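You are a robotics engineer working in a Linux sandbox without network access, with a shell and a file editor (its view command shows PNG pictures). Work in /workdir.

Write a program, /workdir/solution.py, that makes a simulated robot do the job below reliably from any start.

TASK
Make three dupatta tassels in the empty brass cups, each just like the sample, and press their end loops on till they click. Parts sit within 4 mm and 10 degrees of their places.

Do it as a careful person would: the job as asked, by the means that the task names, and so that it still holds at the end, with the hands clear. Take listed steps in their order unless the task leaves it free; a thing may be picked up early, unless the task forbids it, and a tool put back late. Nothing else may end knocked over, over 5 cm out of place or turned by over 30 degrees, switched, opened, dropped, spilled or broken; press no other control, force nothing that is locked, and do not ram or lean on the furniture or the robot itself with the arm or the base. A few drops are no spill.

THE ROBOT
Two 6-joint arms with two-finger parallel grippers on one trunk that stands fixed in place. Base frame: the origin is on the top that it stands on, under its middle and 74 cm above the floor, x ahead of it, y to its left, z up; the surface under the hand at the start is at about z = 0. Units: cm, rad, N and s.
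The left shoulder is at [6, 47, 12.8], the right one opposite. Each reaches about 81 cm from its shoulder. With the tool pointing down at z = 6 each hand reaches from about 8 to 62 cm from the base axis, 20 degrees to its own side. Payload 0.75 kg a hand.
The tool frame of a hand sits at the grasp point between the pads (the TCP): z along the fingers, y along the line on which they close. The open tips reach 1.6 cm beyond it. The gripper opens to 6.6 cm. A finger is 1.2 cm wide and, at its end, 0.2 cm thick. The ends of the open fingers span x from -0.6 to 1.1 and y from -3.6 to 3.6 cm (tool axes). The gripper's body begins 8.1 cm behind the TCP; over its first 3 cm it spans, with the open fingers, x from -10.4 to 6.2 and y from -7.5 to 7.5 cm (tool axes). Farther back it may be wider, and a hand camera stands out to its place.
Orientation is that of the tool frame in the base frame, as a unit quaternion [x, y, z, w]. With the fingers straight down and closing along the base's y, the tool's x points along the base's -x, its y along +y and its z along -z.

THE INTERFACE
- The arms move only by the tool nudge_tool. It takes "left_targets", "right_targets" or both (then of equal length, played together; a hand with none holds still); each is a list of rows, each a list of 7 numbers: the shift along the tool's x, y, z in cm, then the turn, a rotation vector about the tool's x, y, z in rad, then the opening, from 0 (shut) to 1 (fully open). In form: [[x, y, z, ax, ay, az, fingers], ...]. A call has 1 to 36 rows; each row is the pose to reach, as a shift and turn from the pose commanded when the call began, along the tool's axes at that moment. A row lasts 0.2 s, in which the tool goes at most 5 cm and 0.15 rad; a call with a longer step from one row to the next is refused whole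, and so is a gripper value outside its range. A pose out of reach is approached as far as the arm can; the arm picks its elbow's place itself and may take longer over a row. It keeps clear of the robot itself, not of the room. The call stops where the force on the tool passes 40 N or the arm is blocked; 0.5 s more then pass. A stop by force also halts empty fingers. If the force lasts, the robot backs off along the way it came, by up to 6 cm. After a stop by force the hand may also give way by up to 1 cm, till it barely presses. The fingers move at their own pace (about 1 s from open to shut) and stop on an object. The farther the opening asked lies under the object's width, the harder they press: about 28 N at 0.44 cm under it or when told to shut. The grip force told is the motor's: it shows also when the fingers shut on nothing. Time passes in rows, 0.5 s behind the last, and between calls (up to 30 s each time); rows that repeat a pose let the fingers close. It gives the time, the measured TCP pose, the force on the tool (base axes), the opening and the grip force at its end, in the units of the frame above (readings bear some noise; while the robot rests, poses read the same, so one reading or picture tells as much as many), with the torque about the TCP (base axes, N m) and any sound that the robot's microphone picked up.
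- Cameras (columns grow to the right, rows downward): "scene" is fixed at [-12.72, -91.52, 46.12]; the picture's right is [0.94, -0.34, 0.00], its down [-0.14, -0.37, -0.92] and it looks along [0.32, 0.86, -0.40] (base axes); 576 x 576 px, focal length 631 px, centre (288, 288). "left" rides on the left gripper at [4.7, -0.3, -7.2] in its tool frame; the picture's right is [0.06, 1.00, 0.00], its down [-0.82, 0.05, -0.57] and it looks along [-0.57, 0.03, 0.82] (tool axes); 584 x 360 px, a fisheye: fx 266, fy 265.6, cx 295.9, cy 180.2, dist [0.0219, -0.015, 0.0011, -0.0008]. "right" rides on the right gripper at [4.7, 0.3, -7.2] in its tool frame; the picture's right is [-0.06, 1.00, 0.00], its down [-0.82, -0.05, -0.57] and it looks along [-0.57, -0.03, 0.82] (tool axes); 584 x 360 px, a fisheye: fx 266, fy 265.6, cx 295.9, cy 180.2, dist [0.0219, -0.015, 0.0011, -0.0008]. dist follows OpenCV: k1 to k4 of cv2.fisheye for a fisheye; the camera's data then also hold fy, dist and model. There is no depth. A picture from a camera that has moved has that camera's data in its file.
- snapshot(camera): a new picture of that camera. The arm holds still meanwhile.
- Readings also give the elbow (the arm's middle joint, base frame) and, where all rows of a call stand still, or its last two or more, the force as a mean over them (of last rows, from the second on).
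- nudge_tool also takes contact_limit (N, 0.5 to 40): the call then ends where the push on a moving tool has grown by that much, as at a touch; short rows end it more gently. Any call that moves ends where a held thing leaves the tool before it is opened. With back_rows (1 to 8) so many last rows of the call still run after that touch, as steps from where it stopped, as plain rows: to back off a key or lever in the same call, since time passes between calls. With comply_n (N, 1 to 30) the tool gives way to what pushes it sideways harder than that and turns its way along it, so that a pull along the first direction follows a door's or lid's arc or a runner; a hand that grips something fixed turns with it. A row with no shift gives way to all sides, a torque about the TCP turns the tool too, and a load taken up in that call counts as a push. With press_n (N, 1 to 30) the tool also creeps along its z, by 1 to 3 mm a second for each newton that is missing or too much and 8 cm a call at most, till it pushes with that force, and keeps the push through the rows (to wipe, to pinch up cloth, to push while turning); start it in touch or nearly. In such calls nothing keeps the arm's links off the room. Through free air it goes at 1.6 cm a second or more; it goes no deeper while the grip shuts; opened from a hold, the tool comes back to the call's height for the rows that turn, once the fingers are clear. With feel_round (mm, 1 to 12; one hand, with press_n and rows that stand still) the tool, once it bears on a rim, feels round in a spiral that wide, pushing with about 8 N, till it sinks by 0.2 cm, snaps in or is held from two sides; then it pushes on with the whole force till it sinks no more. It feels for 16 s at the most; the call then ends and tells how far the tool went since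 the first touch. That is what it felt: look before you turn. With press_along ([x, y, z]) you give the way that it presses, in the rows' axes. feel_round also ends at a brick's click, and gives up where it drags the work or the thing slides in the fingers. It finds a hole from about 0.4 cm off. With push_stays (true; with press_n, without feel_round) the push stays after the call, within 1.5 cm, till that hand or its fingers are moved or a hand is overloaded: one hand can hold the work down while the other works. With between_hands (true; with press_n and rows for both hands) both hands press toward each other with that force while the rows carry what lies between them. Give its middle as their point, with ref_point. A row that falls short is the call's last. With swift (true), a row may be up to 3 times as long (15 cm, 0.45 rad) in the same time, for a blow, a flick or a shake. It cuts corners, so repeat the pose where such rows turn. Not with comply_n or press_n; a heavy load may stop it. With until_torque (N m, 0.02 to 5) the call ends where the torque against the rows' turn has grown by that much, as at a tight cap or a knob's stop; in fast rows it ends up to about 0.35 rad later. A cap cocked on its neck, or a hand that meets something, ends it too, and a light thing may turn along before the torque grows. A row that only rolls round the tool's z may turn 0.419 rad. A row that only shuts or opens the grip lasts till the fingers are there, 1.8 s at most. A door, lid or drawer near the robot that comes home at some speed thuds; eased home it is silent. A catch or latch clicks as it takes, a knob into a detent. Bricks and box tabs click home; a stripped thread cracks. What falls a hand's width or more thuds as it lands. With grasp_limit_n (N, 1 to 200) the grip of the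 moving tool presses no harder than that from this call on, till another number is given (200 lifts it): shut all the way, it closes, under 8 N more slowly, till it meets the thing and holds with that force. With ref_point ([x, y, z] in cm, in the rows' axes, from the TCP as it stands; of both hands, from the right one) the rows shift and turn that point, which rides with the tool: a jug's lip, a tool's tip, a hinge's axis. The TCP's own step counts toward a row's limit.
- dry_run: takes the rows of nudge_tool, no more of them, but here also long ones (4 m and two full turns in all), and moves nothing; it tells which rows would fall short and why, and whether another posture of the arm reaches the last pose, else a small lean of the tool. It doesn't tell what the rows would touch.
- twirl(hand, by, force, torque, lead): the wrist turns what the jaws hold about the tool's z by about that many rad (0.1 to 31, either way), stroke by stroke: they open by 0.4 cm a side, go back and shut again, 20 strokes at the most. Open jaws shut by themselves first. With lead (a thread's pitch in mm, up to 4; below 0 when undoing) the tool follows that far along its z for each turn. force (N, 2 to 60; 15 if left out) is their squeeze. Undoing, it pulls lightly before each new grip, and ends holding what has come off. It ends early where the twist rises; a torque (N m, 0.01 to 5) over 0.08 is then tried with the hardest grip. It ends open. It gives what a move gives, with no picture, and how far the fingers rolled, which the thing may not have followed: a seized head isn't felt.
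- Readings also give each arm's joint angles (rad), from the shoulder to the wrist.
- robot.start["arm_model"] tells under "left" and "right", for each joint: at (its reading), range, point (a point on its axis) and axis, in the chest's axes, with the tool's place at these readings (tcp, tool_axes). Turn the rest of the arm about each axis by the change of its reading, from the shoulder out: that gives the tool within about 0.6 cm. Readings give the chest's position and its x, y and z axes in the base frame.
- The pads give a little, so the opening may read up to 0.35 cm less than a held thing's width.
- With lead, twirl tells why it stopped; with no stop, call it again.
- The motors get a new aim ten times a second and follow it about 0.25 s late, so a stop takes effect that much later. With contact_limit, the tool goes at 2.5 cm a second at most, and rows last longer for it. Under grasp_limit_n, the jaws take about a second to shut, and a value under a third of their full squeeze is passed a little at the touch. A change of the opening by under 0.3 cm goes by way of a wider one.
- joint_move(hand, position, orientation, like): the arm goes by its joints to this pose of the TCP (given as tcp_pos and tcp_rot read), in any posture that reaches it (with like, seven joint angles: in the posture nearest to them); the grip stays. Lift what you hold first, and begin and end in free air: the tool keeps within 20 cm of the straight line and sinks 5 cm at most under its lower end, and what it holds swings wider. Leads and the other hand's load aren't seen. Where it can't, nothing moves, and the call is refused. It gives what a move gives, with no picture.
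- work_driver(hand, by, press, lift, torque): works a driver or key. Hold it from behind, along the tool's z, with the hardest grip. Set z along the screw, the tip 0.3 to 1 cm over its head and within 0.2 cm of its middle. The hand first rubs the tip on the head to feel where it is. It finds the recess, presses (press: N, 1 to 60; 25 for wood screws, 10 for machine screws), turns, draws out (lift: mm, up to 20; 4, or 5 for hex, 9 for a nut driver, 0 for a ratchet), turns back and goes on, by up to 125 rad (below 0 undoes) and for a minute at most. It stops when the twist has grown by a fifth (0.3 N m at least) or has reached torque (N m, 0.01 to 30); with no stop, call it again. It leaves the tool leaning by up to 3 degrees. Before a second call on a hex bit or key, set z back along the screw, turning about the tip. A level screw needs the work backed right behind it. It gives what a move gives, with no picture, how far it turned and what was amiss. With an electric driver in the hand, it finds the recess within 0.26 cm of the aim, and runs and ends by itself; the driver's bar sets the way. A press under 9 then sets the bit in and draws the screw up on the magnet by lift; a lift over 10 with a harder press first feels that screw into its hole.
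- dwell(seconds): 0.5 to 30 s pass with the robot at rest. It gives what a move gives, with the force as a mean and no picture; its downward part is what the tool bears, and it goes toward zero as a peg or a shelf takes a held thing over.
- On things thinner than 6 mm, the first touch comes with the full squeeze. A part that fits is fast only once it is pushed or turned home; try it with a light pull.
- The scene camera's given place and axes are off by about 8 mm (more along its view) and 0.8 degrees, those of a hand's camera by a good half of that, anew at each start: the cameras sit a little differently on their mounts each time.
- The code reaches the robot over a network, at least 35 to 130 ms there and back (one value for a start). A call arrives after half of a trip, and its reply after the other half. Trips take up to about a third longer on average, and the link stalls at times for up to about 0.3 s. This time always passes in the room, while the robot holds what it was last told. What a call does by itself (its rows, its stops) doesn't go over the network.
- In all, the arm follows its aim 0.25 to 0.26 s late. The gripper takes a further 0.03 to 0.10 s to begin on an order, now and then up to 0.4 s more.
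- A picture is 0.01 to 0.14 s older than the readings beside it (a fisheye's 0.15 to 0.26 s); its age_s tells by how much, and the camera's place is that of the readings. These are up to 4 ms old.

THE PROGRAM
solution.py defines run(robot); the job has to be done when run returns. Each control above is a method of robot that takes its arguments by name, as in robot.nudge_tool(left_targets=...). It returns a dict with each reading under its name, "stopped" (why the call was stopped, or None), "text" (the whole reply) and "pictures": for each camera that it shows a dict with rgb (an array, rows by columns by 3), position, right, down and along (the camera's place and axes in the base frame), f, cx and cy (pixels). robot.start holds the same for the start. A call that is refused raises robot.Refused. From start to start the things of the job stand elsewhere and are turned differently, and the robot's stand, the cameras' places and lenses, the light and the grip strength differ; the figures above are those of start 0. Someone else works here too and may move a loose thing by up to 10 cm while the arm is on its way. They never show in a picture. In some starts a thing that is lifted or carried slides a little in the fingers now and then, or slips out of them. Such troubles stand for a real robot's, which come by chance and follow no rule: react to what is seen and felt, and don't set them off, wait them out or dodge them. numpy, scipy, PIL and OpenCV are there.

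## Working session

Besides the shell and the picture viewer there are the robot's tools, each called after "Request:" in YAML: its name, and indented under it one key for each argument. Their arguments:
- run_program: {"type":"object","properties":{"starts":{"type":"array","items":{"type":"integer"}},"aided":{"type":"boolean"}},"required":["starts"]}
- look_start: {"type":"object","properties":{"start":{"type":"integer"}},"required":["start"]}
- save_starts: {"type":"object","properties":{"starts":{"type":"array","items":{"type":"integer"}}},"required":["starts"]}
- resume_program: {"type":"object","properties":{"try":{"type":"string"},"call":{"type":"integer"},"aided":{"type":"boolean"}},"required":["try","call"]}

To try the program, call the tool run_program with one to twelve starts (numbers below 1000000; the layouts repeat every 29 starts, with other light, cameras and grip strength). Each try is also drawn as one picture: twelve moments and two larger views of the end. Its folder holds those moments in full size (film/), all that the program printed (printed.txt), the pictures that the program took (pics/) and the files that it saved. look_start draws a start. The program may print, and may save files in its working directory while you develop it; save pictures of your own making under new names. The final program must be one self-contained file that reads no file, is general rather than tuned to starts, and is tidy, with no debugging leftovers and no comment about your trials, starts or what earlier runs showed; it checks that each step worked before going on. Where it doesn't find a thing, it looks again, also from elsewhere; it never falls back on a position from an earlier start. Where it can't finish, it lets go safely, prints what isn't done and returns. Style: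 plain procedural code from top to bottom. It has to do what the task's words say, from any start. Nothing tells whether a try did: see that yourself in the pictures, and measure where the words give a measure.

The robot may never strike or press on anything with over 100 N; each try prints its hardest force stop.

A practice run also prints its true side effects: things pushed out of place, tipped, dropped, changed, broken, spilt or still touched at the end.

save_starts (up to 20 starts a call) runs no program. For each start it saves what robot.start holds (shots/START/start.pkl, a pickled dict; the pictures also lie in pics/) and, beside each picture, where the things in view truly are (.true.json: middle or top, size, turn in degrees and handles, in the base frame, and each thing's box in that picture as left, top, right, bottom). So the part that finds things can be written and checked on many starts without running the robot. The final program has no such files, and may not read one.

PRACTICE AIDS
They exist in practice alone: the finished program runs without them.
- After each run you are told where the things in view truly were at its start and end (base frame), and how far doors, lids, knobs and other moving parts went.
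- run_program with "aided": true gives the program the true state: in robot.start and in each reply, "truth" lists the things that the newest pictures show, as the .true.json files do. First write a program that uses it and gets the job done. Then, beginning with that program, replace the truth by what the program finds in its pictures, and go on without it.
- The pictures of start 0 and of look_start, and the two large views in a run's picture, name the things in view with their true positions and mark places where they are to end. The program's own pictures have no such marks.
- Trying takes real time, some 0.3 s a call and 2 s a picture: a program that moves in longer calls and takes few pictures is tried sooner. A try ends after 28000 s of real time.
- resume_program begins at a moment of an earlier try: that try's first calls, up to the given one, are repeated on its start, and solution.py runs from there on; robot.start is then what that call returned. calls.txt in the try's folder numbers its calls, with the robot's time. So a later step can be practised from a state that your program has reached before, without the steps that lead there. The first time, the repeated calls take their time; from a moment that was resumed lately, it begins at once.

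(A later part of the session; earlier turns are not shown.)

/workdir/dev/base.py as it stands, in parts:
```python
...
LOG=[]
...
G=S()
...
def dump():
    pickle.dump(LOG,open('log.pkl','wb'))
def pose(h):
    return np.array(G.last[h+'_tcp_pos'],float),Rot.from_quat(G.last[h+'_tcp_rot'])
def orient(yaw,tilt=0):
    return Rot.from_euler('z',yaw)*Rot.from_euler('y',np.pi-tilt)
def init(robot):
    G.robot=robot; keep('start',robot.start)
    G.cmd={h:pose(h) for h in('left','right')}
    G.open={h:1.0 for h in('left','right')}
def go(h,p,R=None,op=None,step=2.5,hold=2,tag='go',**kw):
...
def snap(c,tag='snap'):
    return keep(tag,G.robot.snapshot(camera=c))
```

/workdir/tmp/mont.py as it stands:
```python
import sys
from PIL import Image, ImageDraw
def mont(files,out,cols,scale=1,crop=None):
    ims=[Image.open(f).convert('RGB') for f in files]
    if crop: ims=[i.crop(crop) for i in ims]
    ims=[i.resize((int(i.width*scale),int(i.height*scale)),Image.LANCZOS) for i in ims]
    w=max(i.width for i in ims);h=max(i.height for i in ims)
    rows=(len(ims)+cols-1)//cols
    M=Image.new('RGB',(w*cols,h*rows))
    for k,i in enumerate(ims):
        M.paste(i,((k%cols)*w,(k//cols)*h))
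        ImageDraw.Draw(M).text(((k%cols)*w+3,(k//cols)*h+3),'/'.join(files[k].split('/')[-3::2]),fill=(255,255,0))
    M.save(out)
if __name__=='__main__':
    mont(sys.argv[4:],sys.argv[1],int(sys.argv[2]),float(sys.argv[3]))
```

```bash
cd /workdir; python3 - <<'E'
import pickle
L=pickle.load(open('runs/004_start4/log.pkl','rb'))
for i in (0,1,2,5,6):
    tag,r=L[i]
    print(tag,r.get('taken'),[ (t['name'],t['centre'],t.get('box')) for t in r.get('truth',[])][:20], set(k for t in r.get('truth',[]) for k in t))
E
```

```text
start None [('silk tassel', [12.5, 34.7, 7.2], None), ('bell cap', [19.7, -26.1, 1.2], None), ('large bead', [15.5, -6.3, 1.2], None), ('pearl bead', [34.2, -48.6, 0.8], None), ('silk tassel', [13.7, 29.0, 7.2], None), ('bell cap', [9.4, -8.6, 0.8], None), ('large bead', [39.5, -14.2, 1.2], None), ('pearl bead', [34.9, -7.9, 0.8], None), ('silk tassel', [14.9, 23.3, 7.2], None), ('bell cap', [7.0, -23.2, 0.8], None), ('large bead', [41.3, -5.2, 1.2], None), ('pearl bead', [25.0, -36.9, 1.2], None), ('end loop', [33.2, -34.8, 1.7], None), ('end loop', [38.4, -49.7, 1.3], None), ('end loop', [14.4, -2.0, 1.3], None), ('spare bead', [19.1, -38.6, 1.6], None)] {'centre', 'yaw', 'name', 'foot_top_z', 'size', 'tilt'}
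go None [('silk tassel', [12.5, 34.7, 7.2], None), ('bell cap', [19.7, -26.1, 1.2], None), ('large bead', [15.5, -6.3, 1.2], None), ('pearl bead', [34.2, -48.6, 0.8], None), ('silk tassel', [13.7, 29.0, 7.2], None), ('bell cap', [9.4, -8.6, 0.8], None), ('large bead', [39.5, -14.2, 1.2], None), ('pearl bead', [34.9, -7.9, 0.8], None), ('silk tassel', [14.9, 23.3, 7.2], None), ('bell cap', [7.0, -23.2, 0.8], None), ('large bead', [41.3, -5.2, 1.2], None), ('pearl bead', [25.0, -36.9, 1.2], None), ('end loop', [33.2, -34.8, 1.7], None), ('end loop', [38.4, -49.7, 1.3], None), ('end loop', [14.4, -2.0, 1.3], None), ('bead tray', [26.5, -30.3, 0.6], None)] {'centre', 'yaw', 'name', 'foot_top_z', 'size', 'tilt'}
snap  [('silk tassel', [12.5, 34.7, 7.2], None), ('bell cap', [19.7, -26.1, 1.2], None), ('large bead', [15.5, -6.3, 1.2], None), ('pearl bead', [34.2, -48.6, 0.8], None), ('silk tassel', [13.7, 29.0, 7.2], None), ('bell cap', [9.4, -8.6, 0.8], None), ('large bead', [39.5, -14.2, 1.2], None), ('pearl bead', [34.9, -7.9, 0.8], None), ('silk tassel', [14.9, 23.3, 7.2], None), ('bell cap', [7.0, -23.2, 0.8], None), ('large bead', [41.3, -5.2, 1.2], None), ('pearl bead', [25.0, -36.9, 1.2], None), ('end loop', [33.2, -34.8, 1.7], None), ('end loop', [38.4, -49.7, 1.3], None), ('end loop', [14.4, -2.0, 1.3], None), ('bead tray', [26.5, -30.3, 0.6], None)] {'centre', 'yaw', 'name', 'foot_top_z', 'size', 'tilt'}
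go None [('silk tassel', [12.5, 34.7, 7.2], None), ('bell cap', [19.7, -26.1, 1.2], None), ('large bead', [15.5, -6.3, 1.2], None), ('pearl bead', [34.2, -48.6, 0.8], None), ('silk tassel', [13.7, 29.0, 7.2], None), ('bell cap', [9.4, -8.6, 0.8], None), ('large bead', [39.5, -14.2, 1.2], None), ('pearl bead', [34.9, -7.9, 0.8], None), ('silk tassel', [14.9, 23.3, 7.2], None), ('bell cap', [7.0, -23.2, 0.8], None), ('large bead', [41.3, -5.2, 1.2], None), ('pearl bead', [25.0, -36.9, 1.2], None), ('end loop', [33.2, -34.8, 1.7], None), ('end loop', [38.4, -49.7, 1.3], None), ('end loop', [14.4, -2.0, 1.3], None), ('spare bead', [24.2, -21.9, 1.6], None)] {'centre', 'yaw', 'name', 'foot_top_z', 'size', 'tilt'}
snap  [('silk tassel', [12.5, 34.7, 7.2], None), ('bell cap', [19.7, -26.1, 1.2], None), ('large bead', [15.5, -6.3, 1.2], None), ('pearl bead', [34.2, -48.6, 0.8], None), ('silk tassel', [13.7, 29.0, 7.2], None), ('bell cap', [9.4, -8.6, 0.8], None), ('large bead', [39.5, -14.2, 1.2], None), ('pearl bead', [34.9, -7.9, 0.8], None), ('silk tassel', [14.9, 23.3, 7.2], None), ('bell cap', [7.0, -23.2, 0.8], None), ('large bead', [41.3, -5.2, 1.2], None), ('pearl bead', [25.0, -36.9, 1.2], None), ('end loop', [33.2, -34.8, 1.7], None), ('end loop', [38.4, -49.7, 1.3], None), ('end loop', [14.4, -2.0, 1.3], None), ('spare bead', [24.2, -21.9, 1.6], None)] {'centre', 'yaw', 'name', 'foot_top_z', 'size', 'tilt'}
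```

```bash
cd /workdir; cat > dev/kin.py <<'E'
JOINTS=[0,1,3,4,5,6]
def fk(h,q,full=False):
    m=G.robot.start['arm_model'][h]
    R=np.eye(3); t=np.array(G.robot.start['chest position'],float)*[0,0,1]
    ax=[];pt=[]
    for qi,j in zip(q,JOINTS):
        a=np.array(m['axis'][j]); a=a/np.linalg.norm(a); c=np.array(m['point'][j])
        ax.append(R@a); pt.append(R@c+t)
        T=Rot.from_rotvec(a*(qi-m['at'][j])).as_matrix()
        t=t+R@(c-T@c); R=R@T
    p=R@np.array(m['tcp'])+t; A=Rot.from_matrix(R@np.array(m['tool_axes']).T)
    if full: return p,A,np.array(ax),np.array(pt)
    return p,A
def ik(h,p,R,q):
    q=np.array(q,float)
    for _ in range(40):
        p0,R0,ax,pt=fk(h,q,True)
        e=np.r_[p-p0,20*(R*R0.inv()).as_rotvec()]
        if np.abs(e).max()<1e-4: break
        J=np.vstack([np.cross(ax,p0-pt).T,20*ax.T])
        d=np.linalg.solve(J.T@J+0.05*np.eye(6),J.T@e)
        q+=d*min(1,0.4/np.abs(d).max())
    return q
def joints(h): return np.array(G.last[h+'_joint angles'])[JOINTS]
E
cat > dev/e2.py <<'E'
def gol(h,p,R=None,**kw):
    r=go(h,p,R,**kw)
    qc=ik(h,*G.cmd[h],joints(h))
    print('    q',joints(h),'q-qc mrad',np.round(1000*(joints(h)-qc)), 'fk',np.round(fk(h,joints(h))[0]-pose(h)[0],2))
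    LOG[-1][1]['qc']=qc
    return r
def run(robot):
    np.set_printoptions(suppress=True,linewidth=200)
    init(robot)
    go('left',[30,40,28],orient(0))
    rng=np.random.default_rng(1)
    for x,y,z,yaw,tilt in [(28,-35,22,0,0),(28,-35,15,0,0),(22,-35,14,0,0.5),(25,-22,14,0.6,0.5),(22,-24,14,1.2,0.5),(22,-24,14,1.2,0),(30,-22,20,0.8,0),(30,-15,12,0.9,0.5),(34,-8,12,0.9,0.5),(38,-15,12,0.3,0.5),(38,-15,12,1.6,0.5),(20,-12,14,1.4,0.5),(20,-12,14,0.6,0.5),(20,-12,20,1.2,0),(14,-22,20,1.5,0.2),(28,-38,12,-0.6,0.5),(28,-38,12,0.6,0.5),(28,-30,12,1.5,0.5),(30,-10,16,1.0,0.5)]:
        gol('right',[x,y,z],orient(yaw,tilt)); snap('right')
    p=np.array([30,-10,16.])
    for ax in (2,0,1):
        for s in (1,)*6+(-1,)*8:
            p[ax]+=s*(0.3 if ax==2 else 0.15)
            gol('right',p.copy(),hold=0,tag='step')
    snap('right')
    go('right',[28,-35,22],orient(0.5,0.3))
    for x,y,z,yaw,tilt in [(30,10,22,-1,0.2),(32,4,14,-1,0.5),(28,6,8,-1,0.5)]:
        gol('left',[x,y,max(z,20)],orient(yaw,tilt));gol('left',[x,y,z],orient(yaw,tilt)); snap('left')
    snap('scene')
    dump()
E
cat dev/base.py dev/kin.py dev/e2.py > solution.py
```

```text
(no output)
```

Request:
run_program:
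  starts: [4,10]
  aided: true

```text
start 4: the program ran to its end; ended at 93 s after 93 calls; force stops 0; side effects: none; picture: runs/005_start4/film.png
truly, at the start (base frame, cm): silk tassel middle [12.5, 34.7, 7.2], turned -78.0 degrees; bell cap middle [19.7, -26.1, 1.2], turned -29.0 degrees; large bead middle [15.5, -6.3, 1.2], turned 62.0 degrees; pearl bead middle [34.2, -48.6, 0.8], turned -130.0 degrees; silk tassel middle [13.7, 29.0, 7.2], turned -78.0 degrees; bell cap middle [9.4, -8.6, 0.8], turned -148.0 degrees; large bead middle [39.5, -14.2, 1.2], turned 0.0 degrees; pearl bead middle [34.9, -7.9, 0.8], turned 53.0 degrees; silk tassel middle [14.9, 23.3, 7.2], turned -78.0 degrees; bell cap middle [7.0, -23.2, 0.8], turned 172.0 degrees; large bead middle [41.3, -5.2, 1.2], turned 70.0 degrees; pearl bead middle [25.0, -36.9, 1.2], turned -118.0 degrees; end loop middle [33.2, -34.8, 1.7], turned -160.0 degrees; end loop middle [38.4, -49.7, 1.3], turned -12.0 degrees; end loop middle [14.4, -2.0, 1.3], turned 63.0 degrees; spare bead middle [19.1, -38.6, 1.6], turned -91.0 degrees
truly, at the end (base frame, cm): silk tassel middle [12.5, 34.7, 7.2], turned -78.0 degrees; bell cap middle [19.7, -26.1, 1.2], turned -29.0 degrees; large bead middle [15.5, -6.3, 1.2], turned 62.0 degrees; pearl bead middle [34.2, -48.6, 0.8], turned -130.0 degrees; silk tassel middle [13.7, 29.0, 7.2], turned -78.0 degrees; bell cap middle [9.4, -8.6, 0.8], turned -148.0 degrees; large bead middle [39.5, -14.2, 1.2], turned 0.0 degrees; pearl bead middle [34.9, -7.9, 0.8], turned 53.0 degrees; silk tassel middle [14.9, 23.3, 7.2], turned -78.0 degrees; bell cap middle [7.0, -23.2, 0.8], turned 172.0 degrees; large bead middle [41.3, -5.2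, 1.2], turned 70.0 degrees; pearl bead middle [25.0, -36.9, 1.2], turned -118.0 degrees; end loop middle [33.2, -34.8, 1.7], turned -160.0 degrees; end loop middle [38.4, -49.7, 1.3], turned -12.0 degrees; end loop middle [14.4, -2.0, 1.3], turned 63.0 degrees; bead tray middle [26.5, -30.3, 0.6], turned -91.0 degrees
.   4.] fk [ 0.02 -0.01 -0.01]
step right t 76.5 cmd [29.7  -9.85 15.4 ] err [-0.    0.14 -0.42] rot [-0.97 -0.02  0.34] F [4.1, 7.7, 3.5] w 6.6 0.0 None []
    q [ 1.009  0.021  1.892 -0.016  0.744  0.009] q-qc mrad [  5.  14.  -6. -13.   7.   4.] fk [ 0.   -0.03 -0.03]
step right t 77.3 cmd [ 29.7 -10.   15.4] err [-0.02  0.12 -0.66] rot [-1.18  0.12  0.35] F [4.3, 9.3, 2.6] w 6.6 0.0 None []
    q [ 1.007  0.021  1.897 -0.014  0.744  0.007] q-qc mrad [  6.  18.  -6. -13.   8.   6.] fk [ 0.   -0.02  0.02]
step right t 78.0 cmd [ 29.7  -10.15  15.4 ] err [ 0.01  0.2  -0.69] rot [-1.24  0.24  0.31] F [5.7, 10.4, 2.2] w 6.6 0.0 None []
    q [ 1.005  0.021  1.899 -0.012  0.744  0.003] q-qc mrad [  6.  22.  -9. -13.   8.   5.] fk [-0.01 -0.03 -0.02]
step right t 78.8 cmd [ 29.7 -10.3  15.4] err [-0.01  0.17 -0.9 ] rot [-1.54  0.33  0.28] F [5.7, 11.7, 1.9] w 6.6 0.1 None []
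    q [ 1.004  0.019  1.906 -0.01   0.742  0.   ] q-qc mrad [  7.  24.  -7. -12.   7.   5.] fk [-0.06  0.01  0.03]
go right t 82.0 cmd [ 28 -35  22] err [ 0.11  0.26 -0.1 ] rot [-0.23 -0.08  0.12] F [7.5, 5.3, 3.3] w 6.6 0.1 None []
go left t 85.5 cmd [30 10 22] err [-0.04  0.28 -0.27] rot [ 1.21 -0.3   0.5 ] F [-6.4, 10.4, -4.1] w 6.58 0.1 None []
    q [ 1.     0.143  1.438 -0.017  1.375  0.007] q-qc mrad [  5.   1.   6. -18.   7.  13.] fk [ 0.02 -0.01 -0.  ]
go left t 86.7 cmd [30 10 22] err [-0.03  0.25 -0.25] rot [ 1.05 -0.34  0.49] F [-5.7, 10.2, -2.8] w 6.58 0.0 None []
    q [ 1.     0.143  1.436 -0.017  1.375  0.007] q-qc mrad [  5.   1.   4. -18.   7.  13.] fk [ 0.03 -0.01  0.04]
go left t 88.3 cmd [32  4 20] err [0.07 0.02 0.18] rot [ 0.44 -0.65 -0.13] F [0.7, -0.7, 5.3] w 6.58 0.0 None []
    q [ 1.037  0.169  1.522 -0.037  0.953  0.045] q-qc mrad [  4.  -1.  -8. -17.  10.   5.] fk [0.01 0.03 0.07]
go left t 89.8 cmd [32  4 14] err [ 0.11 -0.06  0.23] rot [ 0.44 -0.65 -0.13] F [1.2, -1.4, 5.0] w 6.58 0.1 None []
    q [ 1.037  0.215  1.663 -0.042  0.764  0.054] q-qc mrad [  4.   2. -11. -19.   9.   8.] fk [ 0.03 -0.03  0.03]
go left t 91.4 cmd [28  6 20] err [ 0.25 -0.25 -1.37] rot [ 1.72  0.02 -0.03] F [5.2, -9.5, -0.2] w 6.58 0.1 None []
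    q [ 1.103  0.082  1.684 -0.077  0.906  0.127] q-qc mrad [  4.  33.  -4. -17.  -3.   4.] fk [-0.03 -0.04  0.01]
go left t 93.3 cmd [28  6  8] err [ 0.14 -0.05  0.21] rot [ 0.4  -0.78 -0.27] F [0.1, -2.1, 5.6] w 6.58 0.0 None []
    q [ 1.101  0.185  1.927 -0.119  0.534  0.18 ] q-qc mrad [  2.  -1.  -7. -25.   8.  13.] fk [0.05 0.02 0.03]

start 10: the program ran to its end; ended at 100 s after 93 calls; force stops 0; side effects: none; picture: runs/005_start10/film.png
truly, at the start (base frame, cm): silk tassel middle [22.6, 36.0, 7.2], turned -118.0 degrees; bell cap middle [22.0, -4.8, 0.8], turned 104.0 degrees; large bead middle [3.9, -15.9, 1.2], turned 79.0 degrees; pearl bead middle [39.8, -24.4, 1.2], turned 107.0 degrees; silk tassel middle [19.9, 30.9, 7.2], turned -118.0 degrees; bell cap middle [47.6, -11.4, 0.8], turned -93.0 degrees; large bead middle [22.8, -24.1, 1.6], turned 98.0 degrees; pearl bead middle [41.0, 8.0, 0.8], turned -76.0 degrees; silk tassel middle [17.1, 25.8, 7.2], turned -118.0 degrees; bell cap middle [38.6, 1.6, 0.8], turned 177.0 degrees; large bead middle [17.5, -8.1, 1.2], turned -10.0 degrees; pearl bead middle [48.8, -6.7, 0.8], turned -53.0 degrees; end loop middle [38.4, -29.5, 1.7], turned 165.0 degrees; end loop middle [35.2, -41.7, 1.3], turned 7.0 degrees; end loop middle [21.0, 8.5, 1.3], turned 146.0 degrees; spare bead middle [28.1, -16.6, 1.6], turned -90.0 degrees
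truly, at the end (base frame, cm): silk tassel middle [22.6, 36.0, 7.2], turned -118.0 degrees; bell cap middle [22.0, -4.8, 0.8], turned 104.0 degrees; large bead middle [3.9, -15.9, 1.2], turned 79.0 degrees; pearl bead middle [39.8, -24.4, 1.2], turned 107.0 degrees; silk tassel middle [19.9, 30.9, 7.2], turned -118.0 degrees; bell cap middle [47.6, -11.4, 0.8], turned -93.0 degrees; large bead middle [22.8, -24.1, 1.6], turned 98.0 degrees; pearl bead middle [41.0, 8.0, 0.8], turned -76.0 degrees; silk tassel middle [17.1, 25.8, 7.2], turned -118.0 degrees; bell cap middle [38.6, 1.6, 0.8], turned 177.0 degrees; large bead middle [17.5, -8.1, 1.2], turned -10.0 degrees; pearl bead middle [48.8, -6.7, 0.8], turned -53.0 degrees; end loop middle [38.4, -29.5, 1.7], turned 165.0 degrees; end loop middle [35.2, -41.7, 1.3], turned 7.0 degrees; end loop middle [21.0, 8.5, 1.3], turned 146.0 degrees; spare bead middle [23.3, -33.4, 1.6], turned -90.0 degrees
.01 ] q-qc mrad [ 1.  2. -1. -6. -1.  2.] fk [ 0.01 -0.03 -0.03]
step right t 82.6 cmd [29.7  -9.85 15.4 ] err [ 0.01  0.13 -0.09] rot [-0.22 -0.24 -0.01] F [2.5, 6.4, 2.7] w 6.62 0.0 None []
    q [ 1.007  0.012  1.894 -0.01   0.738  0.01 ] q-qc mrad [ 3.  6. -4. -7.  0.  5.] fk [ 0.02 -0.   -0.  ]
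step right t 83.4 cmd [ 29.7 -10.   15.4] err [ 0.05  0.08 -0.28] rot [-0.44 -0.11  0.09] F [4.7, 8.2, 2.7] w 6.62 0.0 None []
    q [ 1.004  0.012  1.899 -0.007  0.738  0.005] q-qc mrad [ 2. 10. -4. -6.  1.  4.] fk [-0.01  0.03 -0.  ]
step right t 84.2 cmd [ 29.7  -10.15  15.4 ] err [ 0.02  0.11 -0.46] rot [-0.54  0.12 -0.04] F [5.3, 8.8, 2.4] w 6.62 0.0 None []
    q [ 1.002  0.012  1.906 -0.007  0.735  0.003] q-qc mrad [ 3. 14. -2. -8. -1.  5.] fk [ 0.01 -0.01 -0.06]
step right t 84.9 cmd [ 29.7 -10.3  15.4] err [ 0.01  0.06 -0.66] rot [-0.83  0.37  0.02] F [6.2, 10.6, 1.4] w 6.62 0.1 None []
    q [ 0.998  0.01   1.911 -0.003  0.735 -0.002] q-qc mrad [ 1. 15. -1. -5. -0.  3.] fk [0.05 0.   0.04]
go right t 88.2 cmd [ 28 -35  22] err [ 0.01  0.11 -0.09] rot [0.19 0.14 0.08] F [5.3, 5.0, 1.6] w 6.62 0.1 None []
go left t 91.8 cmd [30 10 22] err [-0.02  0.4   0.46] rot [-0.06  0.    0.4 ] F [-5.7, 9.0, -3.8] w 6.59 0.0 None []
    q [ 0.991  0.129  1.433  0.     1.379 -0.003] q-qc mrad [ -4. -13.   2.  -1.  10.   3.] fk [-0.01  0.01  0.01]
go left t 93.0 cmd [30 10 22] err [-0.02  0.37  0.48] rot [-0.11 -0.1   0.41] F [-4.9, 8.5, -3.7] w 6.59 0.0 None []
    q [ 0.991  0.131  1.431  0.     1.379 -0.003] q-qc mrad [ -4. -11.   0.  -1.  10.   3.] fk [ 0.02 -0.01 -0.03]
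go left t 94.7 cmd [32  4 20] err [0.01 0.17 0.61] rot [-0.61 -0.42  0.25] F [1.8, -1.4, 4.2] w 6.59 0.1 None []
    q [ 1.033  0.155  1.532 -0.023  0.942  0.044] q-qc mrad [ -0. -15.   3.  -3.  -2.   4.] fk [-0.02 -0.01  0.03]
go left t 96.3 cmd [32  4 14] err [-0.08  0.12  0.81] rot [-0.65 -0.56  0.11] F [0.7, -0.6, 4.5] w 6.59 0.1 None []
    q [ 1.035  0.194  1.677 -0.028  0.756  0.052] q-qc mrad [  2. -20.   4.  -5.  -0.   7.] fk [-0.   -0.01  0.03]
go left t 97.9 cmd [28  6 20] err [ 0.15 -0.07 -0.84] rot [0.63 0.11 0.21] F [5.3, -8.6, -1.9] w 6.59 0.0 None []
    q [ 1.098  0.065  1.693 -0.065  0.901  0.127] q-qc mrad [-1. 16.  6. -5. -8.  4.] fk [-0.    0.01 -0.05]
go left t 99.9 cmd [28  6  8] err [ 0.01 -0.05  0.8 ] rot [-0.73 -0.64  0.22] F [1.6, -1.4, 5.4] w 6.59 0.0 None []
    q [ 1.101  0.168  1.934 -0.106  0.527  0.183] q-qc mrad [  2. -18.   1. -12.   0.  16.] fk [0.03 0.   0.03]
```

```bash
cd /workdir; ls -la --time-style=full-iso runs/*/log.pkl runs/*/solution.py
```

```text
-rw-r--r-- 1 agent agent 14126298 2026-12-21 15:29:47.287906441 +0000 runs/004_start4/log.pkl
-rw-r--r-- 1 agent agent     2561 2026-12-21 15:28:32.415901990 +0000 runs/004_start4/solution.py
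-rw-r--r-- 1 agent agent 18127310 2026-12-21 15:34:56.179924802 +0000 runs/005_start10/log.pkl
-rw-r--r-- 1 agent agent     3874 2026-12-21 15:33:06.355108764 +0000 runs/005_start10/solution.py
-rw-r--r-- 1 agent agent 18127072 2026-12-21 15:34:52.631924592 +0000 runs/005_start4/log.pkl
-rw-r--r-- 1 agent agent     3874 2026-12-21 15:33:06.397301951 +0000 runs/005_start4/solution.py
```

```bash
cd /workdir; python3 - <<'E'
import pickle,numpy as np
np.set_printoptions(suppress=True,linewidth=200)
for run in ['005_start4']:
    L=pickle.load(open(f'runs/{run}/log.pkl','rb'))
    pq=None
    for tag,r in L:
        if 'qc' in r and tag=='step':
            q=np.array(r['right_joint angles'])[[0,1,3,4,5,6]]
            if pq is not None: print('dqc',np.round(1000*(r['qc']-pq)).astype(int),'dq',np.round(1000*(q-pm)).astype(int),'e',np.round(1000*(q-r['qc'])).astype(int),r['right_tcp_pos'])
            pq=r['qc'];pm=q
E
P=runs/005_start4/pics; ls $P | grep left.png; python3 tmp/mont.py tmp/a.png 2 1.6 $(ls $P/*left.png | tail -2) $(ls runs/005_start10/pics/*left.png | tail -2)
```

```text
dqc [ 0 -3 -7  0 10  0] dq [ 0  0 -6  0 11  0] e [ 1  1 11 -9 -2  2] [29.95, -10.25, 16.14]
dqc [ 0 -3 -7  0 10  0] dq [ 0  0 -7  0 10  0] e [ 1  4 11 -9 -2  2] [29.92, -10.3, 16.25]
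dqc [ 0 -3 -7  0 10  0] dq [ 0  0 -8  0  9  0] e [ 1  7 10 -9 -3  2] [29.96, -10.22, 16.49]
dqc [ 0 -3 -7  0 10  0] dq [ 0  0 -5  0  9  0] e [ 1  9 13 -9 -4  2] [29.94, -10.23, 16.61]
dqc [ 0 -3 -7  0 10  0] dq [ 0  0 -7  0 10  0] e [ 1 12 13 -9 -3  2] [29.96, -10.22, 16.79]
dqc [  0   3   7   0 -10   0] dq [0 0 0 0 2 0] e [ 1  9  6 -9  8  2] [29.96, -10.21, 16.83]
dqc [  0   3   7   0 -10   0] dq [  0   0   0   0 -10   0] e [ 1  7 -2 -9  8  2] [30.02, -10.08, 16.9]
dqc [  0   3   7   0 -10   0] dq [  0   0   5   0 -13   0] e [ 1  4 -4 -9  5  2] [30.09, -10.04, 16.8]
dqc [  0   3   7   0 -10   0] dq [ 0  0  3  0 -8  0] e [ 1  1 -8 -9  7  2] [30.1, -10.02, 16.72]
dqc [  0   3   7   0 -10   0] dq [ 0  0  7  0 -9  0] e [ 1 -2 -8 -9  8  2] [30.1, -10.02, 16.53]
dqc [  0   3   7   0 -10   0] dq [ 0  0  7  0 -9  0] e [ 1 -5 -8 -9  9  2] [30.1, -10.02, 16.41]
dqc [  0   3   7   0 -10   0] dq [  0   3   5   0 -10   0] e [ 1 -5 -9 -9  9  2] [30.11, -10.02, 16.13]
dqc [  0   3   7   0 -10   0] dq [  0   3  11   0 -11   0] e [ 1 -5 -5 -9  8  2] [30.09, -10.05, 15.73]
dqc [-4  3 -3  3  1 -5] dq [ 0  2  0  0 -1 -3] e [  5  -5  -2 -12   6   4] [30.12, -10.04, 15.59]
dqc [-4  3 -3  3  1 -5] dq [-4  4  0  2  0 -6] e [  4  -4   1 -12   5   3] [30.23, -10.1, 15.47]
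dqc [-4  3 -3  3  1 -5] dq [-5  0  0  3  0 -5] e [  3  -7   4 -12   5   3] [30.34, -10.18, 15.42]
dqc [-4  3 -3  3  1 -5] dq [-3  3  0  2  0 -5] e [  3  -6   8 -12   4   3] [30.49, -10.24, 15.32]
dqc [-4  3 -3  3  1 -5] dq [ 0  4 -2  1  0 -2] e [  7  -5   9 -14   3   6] [30.49, -10.22, 15.24]
dqc [-4  3 -3  3  1 -5] dq [-6  1 -2  4  0 -7] e [  5  -6  10 -13   3   4] [30.65, -10.25, 15.22]
dqc [ 4 -3  3 -3 -1  5] dq [ 0  2  0  0  0 -2] e [  1  -2   7 -10   3  -3] [30.68, -10.25, 15.21]
dqc [ 4 -3  3 -3 -1  5] dq [ 0  0 -1  0  0  4] e [-3  1  3 -7  4 -4] [30.69, -10.24, 15.22]
dqc [ 4 -3  3 -3 -1  5] dq [ 6  0  0 -4  0  7] e [ 0  3 -1 -9  5 -2] [30.57, -10.14, 15.23]
dqc [ 4 -3  3 -3 -1  5] dq [ 1  0  0 -1  0  3] e [-3  6 -4 -7  5 -4] [30.52, -10.11, 15.2]
dqc [ 4 -3  3 -3 -1  5] dq [ 6  0  0 -4  0  7] e [ 0  9 -7 -9  6 -2] [30.35, -10.02, 15.21]
dqc [ 4 -3  3 -3 -1  5] dq [ 1  0  5 -1  0  4] e [-3 11 -5 -7  7 -3] [30.24, -10.06, 15.07]
dqc [ 4 -3  3 -3 -1  5] dq [ 4  0  0 -4  0  5] e [-3 14 -8 -9  7 -3] [30.11, -10.02, 15.05]
dqc [ 4 -3  3 -3 -1  5] dq [ 3  0  3 -2  0  5] e [-3 16 -8 -8  8 -3] [29.97, -10.0, 14.94]
dqc [ 2  4 -5 -2  1  3] dq [ 4  0  0 -1  0  5] e [-2 12 -3 -7  7 -2] [29.85, -9.93, 14.93]
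dqc [ 2  4 -5 -2  1  3] dq [ 3  0  0 -4  0  4] e [ -1   8   1 -10   6  -1] [29.76, -9.88, 14.93]
dqc [ 2  4 -5 -2  1  3] dq [2 0 0 0 0 2] e [-1  4  6 -8  5 -2] [29.7, -9.85, 14.94]
dqc [ 2  4 -5 -2  1  3] dq [ 2  0 -3 -2  0  3] e [-2  0  8 -8  4 -2] [29.68, -9.73, 15.04]
dqc [ 2  4 -5 -2  1  3] dq [ 2  0 -4 -1  0  4] e [-2 -4  9 -8  3 -1] [29.68, -9.62, 15.19]
dqc [ 2  4 -5 -2  1  3] dq [ 3  2 -3 -2  0  3] e [-1 -6 11 -8  2 -2] [29.69, -9.49, 15.23]
dqc [-2 -4  5  2 -1 -3] dq [ 0  0 -2  0  0  0] e [  1  -2   4 -10   3   2] [29.69, -9.46, 15.25]
dqc [-2 -4  5  2 -1 -3] dq [0 0 0 0 0 0] e [  3   2  -1 -11   4   5] [29.7, -9.46, 15.25]
dqc [-2 -4  5  2 -1 -3] dq [ 0  0  0  0  0 -3] e [  6   6  -6 -13   5   5] [29.69, -9.46, 15.24]
dqc [-2 -4  5  2 -1 -3] dq [-3  0  2  2  0 -4] e [  5  10  -9 -13   6   4] [29.72, -9.53, 15.22]
dqc [-2 -4  5  2 -1 -3] dq [-2  0  7  1  0 -3] e [  5  14  -6 -13   7   4] [29.7, -9.71, 14.98]
dqc [-2 -4  5  2 -1 -3] dq [-2  0  5  2  0 -2] e [  6  18  -6 -13   8   6] [29.68, -9.88, 14.74]
dqc [-2 -4  5  2 -1 -3] dq [-2  0  2  2  0 -4] e [  6  22  -9 -13   8   5] [29.71, -9.95, 14.71]
dqc [-2 -4  5  2 -1 -3] dq [-1 -2  7  2 -2 -3] e [  7  24  -7 -12   7   5] [29.69, -10.13, 14.5]
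000_left.png
100_left.png
104_left.png
108_left.png
```

View /workdir/tmp/a.png

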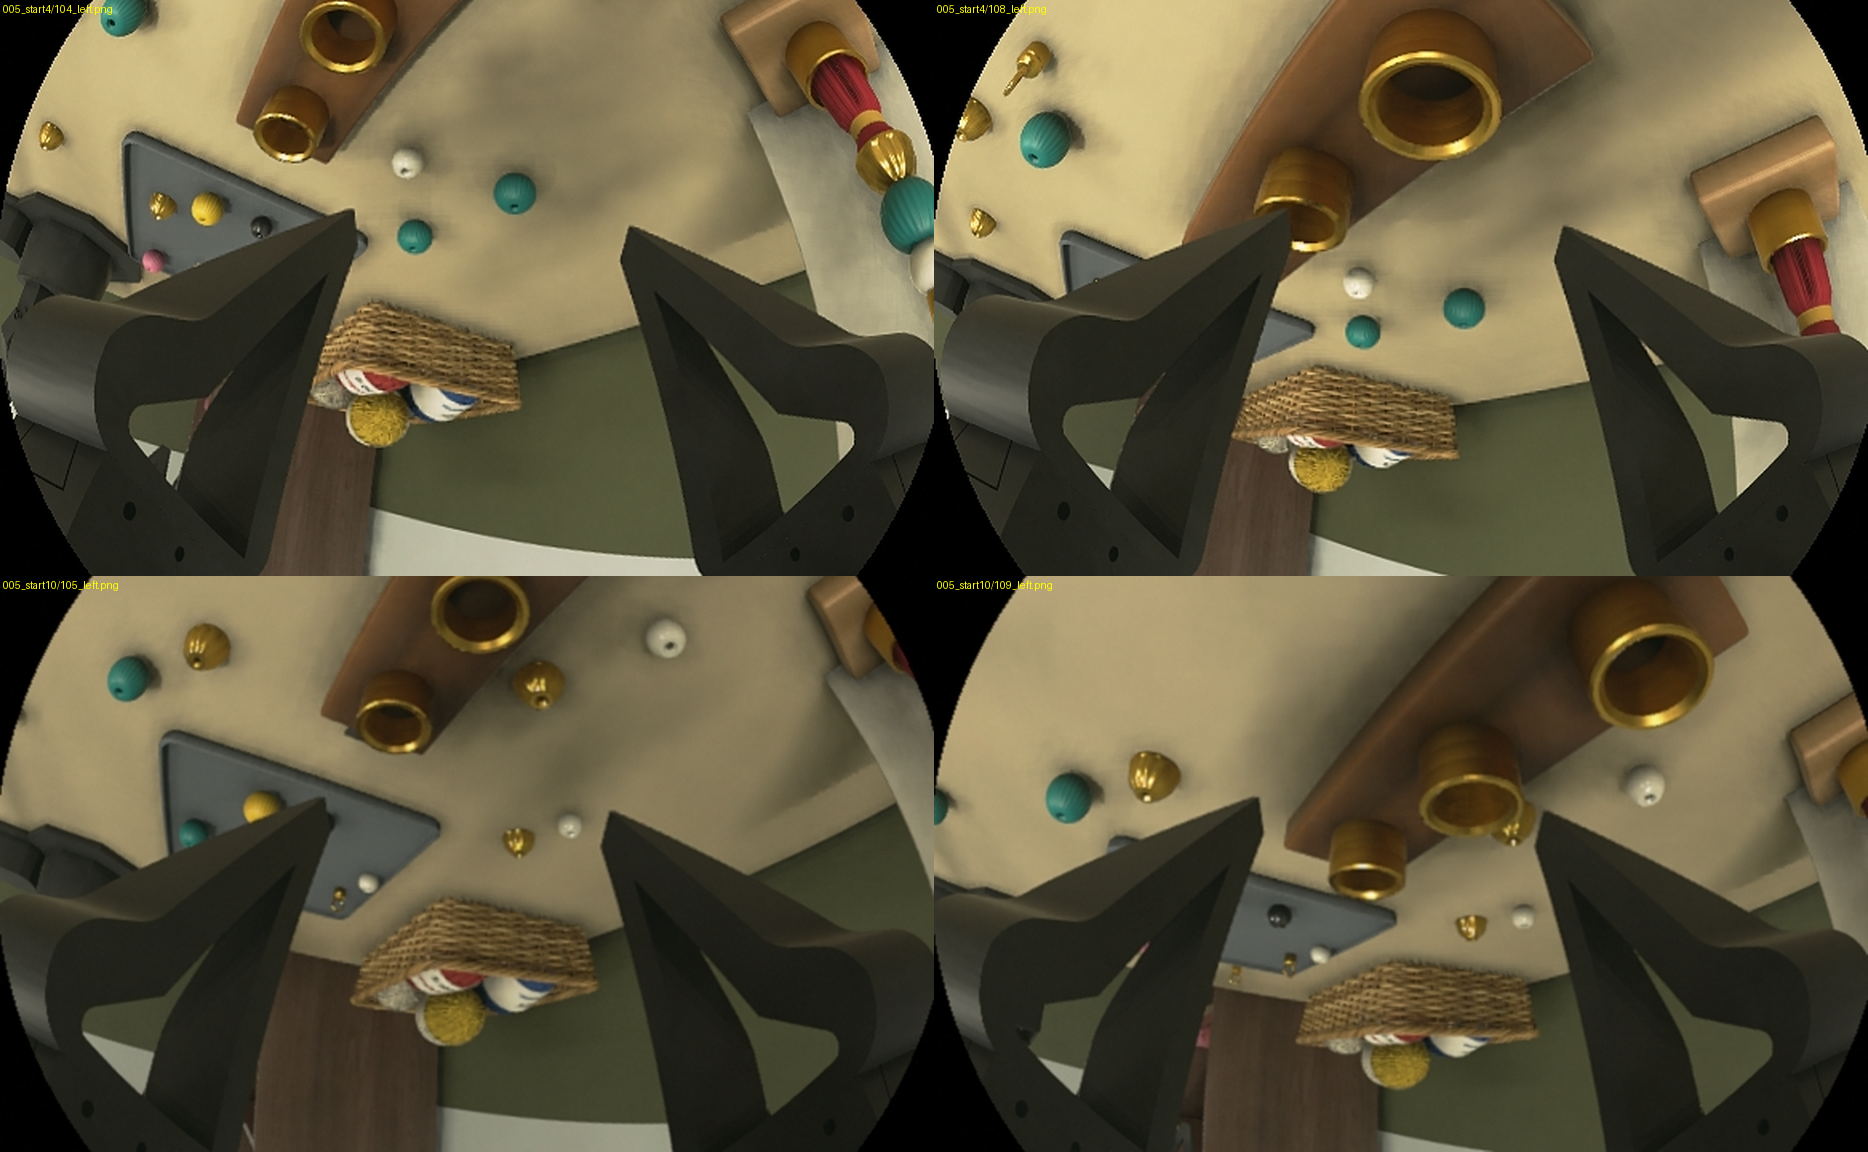

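```bash
cd /workdir; cat > tmp/cv.py <<'E'
import pickle,numpy as np,cv2,sys
from scipy.optimize import least_squares
from scipy.spatial.transform import Rotation as Rot
from scipy import ndimage as ndi
np.set_printoptions(suppress=True,precision=2,linewidth=200)
def proj(c,X):
    r=np.hypot(X[...,0],X[...,1])+1e-12; th=np.arctan2(r,X[...,2]); k=c['dist']
    td=th*(1+k[0]*th**2+k[1]*th**4+k[2]*th**6+k[3]*th**8)
    return np.stack([c['cx']+c['f']*td*X[...,0]/r,c['cy']+c['fy']*td*X[...,1]/r],-1)
def ray(c,U):
    x=(U[...,0]-c['cx'])/c['f'];y=(U[...,1]-c['cy'])/c['fy'];td=np.hypot(x,y)+1e-12;th=td.copy();k=c['dist']
    for _ in range(6): th=td/(1+k[0]*th**2+k[1]*th**4+k[2]*th**6+k[3]*th**8)
    return np.stack([np.sin(th)*x/td,np.sin(th)*y/td,np.cos(th)],-1)
def RC(c): return Rot.from_matrix(np.array([c['right'],c['down'],c['along']]).T).as_matrix()
def samp(img,U):
    return cv2.remap(img,U[...,0].astype(np.float32),U[...,1].astype(np.float32),cv2.INTER_CUBIC,borderMode=cv2.BORDER_REPLICATE)
def circ(c,img,d,a):
    # refine direction d, angular radius a
    for it in range(3):
        e1=np.cross(d,[0,1,0]);e1/=np.linalg.norm(e1);e2=np.cross(d,e1)
        ph=np.linspace(0,2*np.pi,40,endpoint=False)[:,None]; w=max(0.35*a/(it+1),3/266); rr=a+np.linspace(-w,w,31)[None]
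        D=d+np.tan(rr)[...,None]*(np.cos(ph)[...,None]*e1+np.sin(ph)[...,None]*e2)
        P=samp(img,proj(c,D))
        P=np.log(P+10); P=np.concatenate([P-P.mean(-1,keepdims=True),0.35*P.mean(-1,keepdims=True)],-1)
        g=np.linalg.norm(ndi.gaussian_filter1d(P,1.5,axis=1,order=1),axis=-1)
        k=g[:,2:-2].argmax(1)+2; r=rr[0][k]; x=np.tan(r)*np.cos(ph[:,0]);y=np.tan(r)*np.sin(ph[:,0])
        s=least_squares(lambda v:(np.hypot(x-v[0],y-v[1])-v[2])*266,[0,0,a],loss='cauchy',f_scale=0.5)
        d=d+s.x[0]*e1+s.x[1]*e2;d/=np.linalg.norm(d);a=np.arctan(s.x[2])
    return d,a,np.mean(abs(s.fun)<0.8)
def blobs(c):
    img=c['rgb'].astype(np.float32); hsv=cv2.cvtColor(cv2.GaussianBlur(c['rgb'],(0,0),0.8),cv2.COLOR_RGB2HSV).astype(int)
    H,S,V=hsv[...,0]*2,hsv[...,1],hsv[...,2]
    out=[]
    for n,m in dict(teal=(H>140)&(H<200)&(S>90)&(V>40),white=(S<65)&(V>135),pink=((H>325)|(H<5))&(S>60)&(S<170)&(V>110),yel=(H>35)&(H<58)&(S>165)&(V>140)).items():
        m=ndi.binary_fill_holes(ndi.binary_opening(m)); lab,k=ndi.label(m)
        for i in range(1,k+1):
            y,x=np.nonzero(lab==i)
            if len(x)<25 or len(x)>4000 or y.min()<2: continue
            U=np.stack([x,y],-1).astype(float);D=ray(c,U);d=D.mean(0);d/=np.linalg.norm(d)
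            a=np.sqrt(2*np.mean(np.sum((D-d)**2,1)))
            d2,a2,q=circ(c,img,d,a)
            if q>0.6 and abs(a2/a-1)<0.4: out.append((n,d2,a2,q))
    return out
E
cat > tmp/an2.py <<'E'
from cv import *
import itertools
res=[]
for run in sys.argv[2:]:
    L=pickle.load(open(f'runs/{run}/log.pkl','rb'))
    TT={}
    for tag,r in L:
        for t in r.get('truth',[]): TT[tuple(t['centre'])]=t
    last={}
    for tag,r in L:
        last.update(r)
        for n,c in r.get('pictures',{}).items():
            if n=='scene': continue
            R=RC(c);p=np.array(c['position']); obs=[]
            for nm,d,a,q in blobs(c):
                T=[t for t in TT.values() if t['name']=={'teal':'large bead','white':'pearl bead'}.get(nm,'spare bead') and (nm=='white' or t['size'][0]>2.4)]
                if not T: continue
                X=np.array([t['centre'] for t in T]);X[:,2]=[np.mean(t['foot_top_z']) for t in T]
                D=(X-p)@R;dist=np.linalg.norm(D,axis=1);ang=np.arccos(D@d/dist);i=ang.argmin()
                rad=0.96 if nm=='white' else 1.3
                if ang[i]<0.14 and abs(np.sin(a)*dist[i]/rad-1)<0.25: obs.append((X[i],d,a,rad))
            res.append(dict(run=run,hand=n,R=R,p=p,obs=obs,q=np.array(last[n+'_joint angles'])[[0,1,3,4,5,6]],qc=last.get('qc'),tcp=last[n+'_tcp_pos'],rot=last[n+'_tcp_rot'],model=L[0][1]['arm_model'][n]))
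            if len(obs)<3: continue
            X=np.array([o[0] for o in obs]);D=np.array([o[1] for o in obs]);A=np.array([o[2] for o in obs]);rad=np.array([o[3] for o in obs])
            def f(x):
                Y=(X-p-x[:3])@(Rot.from_rotvec(x[3:]).as_matrix()@R);n_=np.linalg.norm(Y,axis=1)
                return np.r_[266*(Y/n_[:,None]-D).ravel(),266*0.5*(rad/n_-np.sin(A))]
            s=least_squares(f,np.zeros(6),loss='soft_l1')
            print(run,n,len(obs),res[-1]['q'],'dp',s.x[:3],'drot',np.degrees(s.x[3:]),'| cam',s.x[:3]@R,np.degrees(s.x[3:])@R,'rms',np.std(s.fun).round(2))
pickle.dump(res,open(sys.argv[1],'wb'))
E
PYTHONPATH=tmp python3 tmp/an2.py tmp/obs.pkl 004_start4 005_start4 005_start10
```

```text
Traceback (most recent call last):
  File "/workdir/tmp/an2.py", line 1, in <module>
    from cv import *
  File "/workdir/tmp/cv.py", line 1, in <module>
    import pickle,numpy as np,cv2,sys
ModuleNotFoundError: No module named 'cv2'
```

```bash
cd /workdir; echo $PYTHONPATH; python3 tmp/an2.py tmp/obs.pkl 004_start4 005_start4 005_start10
```

```text
004_start4 right 3 [ 0.41 -0.4   1.75 -0.    1.8   0.41] dp [-1.17  0.25  0.86] drot [-1.5  -2.89  0.64] | cam [ 0.18 -0.48 -1.39] [-2.98 -0.73 -1.27] rms 0.12
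004_start4 right 4 [ 0.68 -0.3   1.8  -0.    1.63  0.68] dp [-0.01 -0.58  0.59] drot [ 0.06 -1.04  0.79] | cam [-0.58  0.37 -0.46] [-1.03  0.56 -0.58] rms 0.17
004_start4 right 4 [ 0.99 -0.29  2.24 -0.01  1.19  0.99] dp [-0.03 -0.86  0.82] drot [ 0.92 -0.71  1.13] | cam [-0.86  0.5  -0.66] [-0.65  1.44 -0.36] rms 0.23
004_start4 right 4 [ 0.99 -0.2   2.35 -0.01  0.98  0.99] dp [-0.04 -0.83  0.9 ] drot [ 0.95 -0.55  1.17] | cam [-0.83  0.53 -0.73] [-0.48  1.48 -0.38] rms 0.24
004_start4 right 3 [ 0.48 -0.29  2.48 -0.    0.94  0.48] dp [-0.22 -0.59  0.66] drot [-0.11 -1.72  1.  ] | cam [-0.6   0.24 -0.64] [-1.72  0.58 -0.83] rms 0.19
004_start4 right 3 [ 0.77  0.41  1.36 -0.    1.37  0.77] dp [ 0.31 -2.29 -0.22] drot [ 5.48 -0.75  2.2 ] | cam [-2.27  0.23  0.45] [-0.44  5.78  1.37] rms 0.38
004_start4 right 3 [ 0.95  0.14  1.74 -0.04  0.89  0.07] dp [ 0.61 -1.59  0.37] drot [ 2.67 -1.08  2.32] | cam [-1.51 -0.11 -0.87] [-2.67  2.51 -0.49] rms 0.22
004_start4 right 3 [ 0.95  0.14  1.74 -0.04  0.89  0.07] dp [ 0.7  -1.67  0.34] drot [ 2.9  -0.9   2.41] | cam [-1.63 -0.13 -0.85] [-2.73  2.74 -0.3 ] rms 0.22
004_start4 right 3 [ 0.95  0.14  1.74 -0.04  0.89  0.07] dp [ 0.43 -1.1   0.74] drot [ 1.45 -0.93  1.6 ] | cam [-1.05  0.34 -0.86] [-1.68  1.5  -0.67] rms 0.14
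004_start4 right 4 [ 0.84 -0.21  1.96  0.02  1.01 -0.07] dp [ 1.47 -1.32  0.41] drot [1.88 0.38 1.92] | cam [-1.97  0.36 -0.25] [-1.12  2.46  0.23] rms 0.49
004_start4 left 3 [ 0.92 -0.42  2.02 -0.01  1.56  0.92] dp [0.49 0.28 0.37] drot [-2.72  2.98  2.2 ] | cam [ 0.26  0.62 -0.  ] [ 3.17 -0.84 -3.21] rms 0.07
004_start4 left 4 [ 0.87 -0.77  2.31  0.06  1.11 -0.15] dp [-1.15 -0.03  0.13] drot [-2.72  2.68  2.61] | cam [-0.95 -0.19 -0.63] [-0.68  0.63 -4.53] rms 0.24
005_start4 right 3 [ 0.41 -0.4   1.75 -0.    1.8   0.41] dp [-1.17  0.25  0.86] drot [-1.5  -2.89  0.64] | cam [ 0.18 -0.48 -1.39] [-2.98 -0.73 -1.27] rms 0.12
005_start4 right 3 [ 0.5  -0.37  1.96 -0.    1.54  0.5 ] dp [-2.03  0.71  0.88] drot [-2.58 -4.88  0.47] | cam [ 0.58 -1.17 -1.92] [-5.03 -1.56 -1.73] rms 0.18
005_start4 right 3 [ 1.07 -0.71  2.54 -0.49  1.11  1.25] dp [-0.57 -0.33  0.72] drot [-0.5  -0.64  0.69] | cam [-0.34  0.4  -0.82] [-0.65  0.43 -0.73] rms 0.19
005_start4 right 4 [ 1.05 -0.38  2.34 -0.32  0.75  0.64] dp [ 0.28 -0.95  0.9 ] drot [ 0.4  -0.32  1.54] | cam [-0.94  0.71 -0.63] [-0.45  1.46 -0.53] rms 0.6
005_start4 right 3 [ 0.85 -0.49  2.43  0.23  0.75 -0.49] dp [-0.24  0.05 -0.12] drot [-0.53 -4.21  0.29] | cam [ 0.24 -0.14  0.01] [-1.23 -1.53 -3.77] rms 0.25
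005_start4 right 3 [ 0.96 -0.22  2.11 -0.01  1.25 -0.24] dp [-0.62  0.55  0.19] drot [-1.23 -4.45  0.96] | cam [ 0.79  0.31 -0.02] [-0.75 -3.17 -3.4 ] rms 0.38
005_start4 right 5 [ 0.81 -0.04  1.72 -0.01  1.47  0.  ] dp [ 0.55 -0.47  0.97] drot [ 0.44 -0.67  1.02] | cam [-0.72  0.63 -0.74] [-0.79  0.47 -0.9 ] rms 0.45
005_start4 right 4 [ 0.94 -0.07  2.11 -0.04  0.61  0.07] dp [ 1.01 -1.05  0.66] drot [1.35 0.1  1.73] | cam [-1.44  0.57 -0.41] [-0.9   2.    0.08] rms 0.64
005_start4 right 3 [ 0.91  0.16  1.86 -0.41  0.78  0.84] dp [-0.42 -1.08  0.11] drot [ 1.35 -2.61  2.24] | cam [-0.94 -0.21 -0.66] [-2.84  2.31 -0.45] rms 0.33
005_start4 right 4 [ 1.12 -0.15  2.14  0.2   0.7  -0.41] dp [ 0.78 -0.58  1.04] drot [ 0.71 -0.44  0.87] | cam [-0.86  0.76 -0.85] [-0.77  0.66 -0.65] rms 0.66
005_start4 right 3 [ 1.37 -0.11  2.09 -0.47  0.85  1.02] dp [-0.33 -0.99  0.04] drot [ 0.31 -2.2   2.02] | cam [-0.68 -0.31 -0.73] [-2.01  1.46 -1.69] rms 0.24
005_start4 right 3 [ 1.23 -0.42  2.1   0.04  1.28 -0.28] dp [ 0.71 -0.65  0.81] drot [ 1.66 -0.6   0.81] | cam [-0.79  0.2  -0.96] [-1.72  0.33 -0.83] rms 0.19
005_start4 right 3 [ 0.99 -0.    1.89 -0.01  0.76 -0.01] dp [ 0.35 -1.12  0.74] drot [ 1.24 -1.21  1.47] | cam [-0.92  0.36 -0.97] [-1.68  1.23 -0.91] rms 0.14
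005_start4 right 3 [ 1.    0.02  1.91 -0.01  0.74  0.  ] dp [ 0.39 -0.89  0.76] drot [ 1.07 -1.29  1.35] | cam [-0.82  0.45 -0.81] [-1.59  1.02 -1.03] rms 0.14
005_start4 left 4 [ 1.    0.14  1.44 -0.02  1.38  0.01] dp [-0.35  0.28  0.36] drot [-2.12  2.9   2.51] | cam [-0.11 -0.05 -0.56] [ 0.04 -0.71 -4.33] rms 0.16
005_start4 left 5 [ 1.04  0.21  1.66 -0.04  0.76  0.05] dp [-0.69  0.3  -0.12] drot [-2.76  2.41  3.26] | cam [-0.39 -0.4  -0.52] [-0.89  1.33 -4.63] rms 0.13
005_start4 left 4 [ 1.1   0.18  1.93 -0.12  0.53  0.18] dp [-0.64  0.24  0.12] drot [-2.14  2.73  4.  ] | cam [-0.38 -0.15 -0.56] [-0.21  2.05 -4.88] rms 0.26
005_start10 right 3 [0.87 0.12 1.29 0.   1.74 0.87] dp [-0.38  0.72 -0.84] drot [-2.44 -4.51  1.15] | cam [ 0.71 -0.82  0.44] [-4.65 -1.15 -2.14] rms 0.17
005_start10 left 4 [0.96 0.65 0.61 0.   1.9  0.96] dp [ 0.57  1.2  -0.31] drot [ 1.1   3.06 -3.96] | cam [1.17 0.35 0.63] [ 2.95 -1.22  4.01] rms 0.14
005_start10 right 4 [ 1.05 -0.38  2.34 -0.32  0.75  0.64] dp [0.18 0.79 0.16] drot [-2.2  -3.18  3.21] | cam [0.58 0.38 0.44] [-1.49  1.37 -4.6 ] rms 0.18
005_start10 right 4 [ 0.84 -0.5   2.43  0.24  0.75 -0.5 ] dp [-0.08  0.49  0.08] drot [-2.75 -2.67  3.3 ] | cam [0.27 0.25 0.34] [ 1.48  1.35 -4.64] rms 0.16
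005_start10 right 4 [ 0.96 -0.23  2.11  0.    1.25 -0.24] dp [-0.03  0.77  0.11] drot [-2.63 -2.89  2.85] | cam [0.35 0.62 0.31] [ 1.16 -1.36 -4.49] rms 0.14
005_start10 right 5 [ 0.81 -0.06  1.72 -0.    1.47  0.01] dp [ 0.08  0.86 -0.03] drot [-2.8  -2.66  2.07] | cam [0.58 0.5  0.4 ] [-0.06 -1.93 -3.93] rms 0.27
005_start10 right 3 [ 0.61  0.18  1.78  0.52  0.96 -1.25] dp [-0.66  0.28 -0.18] drot [-2.23 -2.02  3.1 ] | cam [ 0.66 -0.06  0.32] [ 2.27  1.81 -3.2 ] rms 0.1
005_start10 right 4 [ 1.37 -0.12  2.09 -0.47  0.85  1.03] dp [-0.    0.86 -0.03] drot [-1.24 -3.87  3.34] | cam [0.73 0.14 0.42] [-2.57  1.75 -4.25] rms 0.19
005_start10 right 4 [ 1.19  0.05  1.59 -0.01  1.49 -0.  ] dp [-0.    0.87 -0.03] drot [-1.72 -3.14  2.06] | cam [0.37 0.62 0.48] [ 0.22 -1.71 -3.74] rms 0.17
005_start10 right 5 [ 1.23 -0.43  2.11  0.04  1.28 -0.27] dp [-0.02  0.48  0.02] drot [-1.3  -3.51  2.18] | cam [0.08 0.35 0.33] [ 0.82 -0.97 -4.14] rms 0.13
005_start10 right 4 [ 0.26 -0.66  2.59  0.25  0.74 -0.48] dp [-0.07  0.47  0.07] drot [-3.45 -1.2   3.15] | cam [0.44 0.13 0.14] [ 0.86  1.26 -4.58] rms 0.08
005_start10 right 4 [ 0.33 -0.35  2.39  0.57  0.97 -1.47] dp [-0.45  0.25 -0.02] drot [-2.94 -0.93  3.48] | cam [0.48 0.05 0.19] [ 2.88  2.51 -2.66] rms 0.39
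005_start10 left 5 [ 0.99  0.13  1.43  0.    1.38 -0.  ] dp [ 0.62  0.9  -0.27] drot [ 1.89  1.68 -3.02] | cam [ 1.04 -0.43 -0.08] [ 2.56 -2.33  1.88] rms 0.15
005_start10 left 5 [ 1.03  0.19  1.68 -0.03  0.76  0.05] dp [ 0.71  0.93 -0.58] drot [ 2.39  0.69 -1.92] | cam [ 1.14 -0.64 -0.07] [ 2.4  -1.31  1.55] rms 0.18
005_start10 left 4 [ 1.1   0.17  1.93 -0.11  0.53  0.18] dp [ 0.47  0.7  -0.45] drot [ 3.09  0.12 -0.93] | cam [ 0.81 -0.51 -0.08] [ 2.6  -0.05  1.92] rms 0.16/workdir/tmp/cv.py:24: RuntimeWarning: invalid value encountered in log
  P=np.log(P+10); P=np.concatenate([P-P.mean(-1,keepdims=True),0.35*P.mean(-1,keepdims=True)],-1)
```

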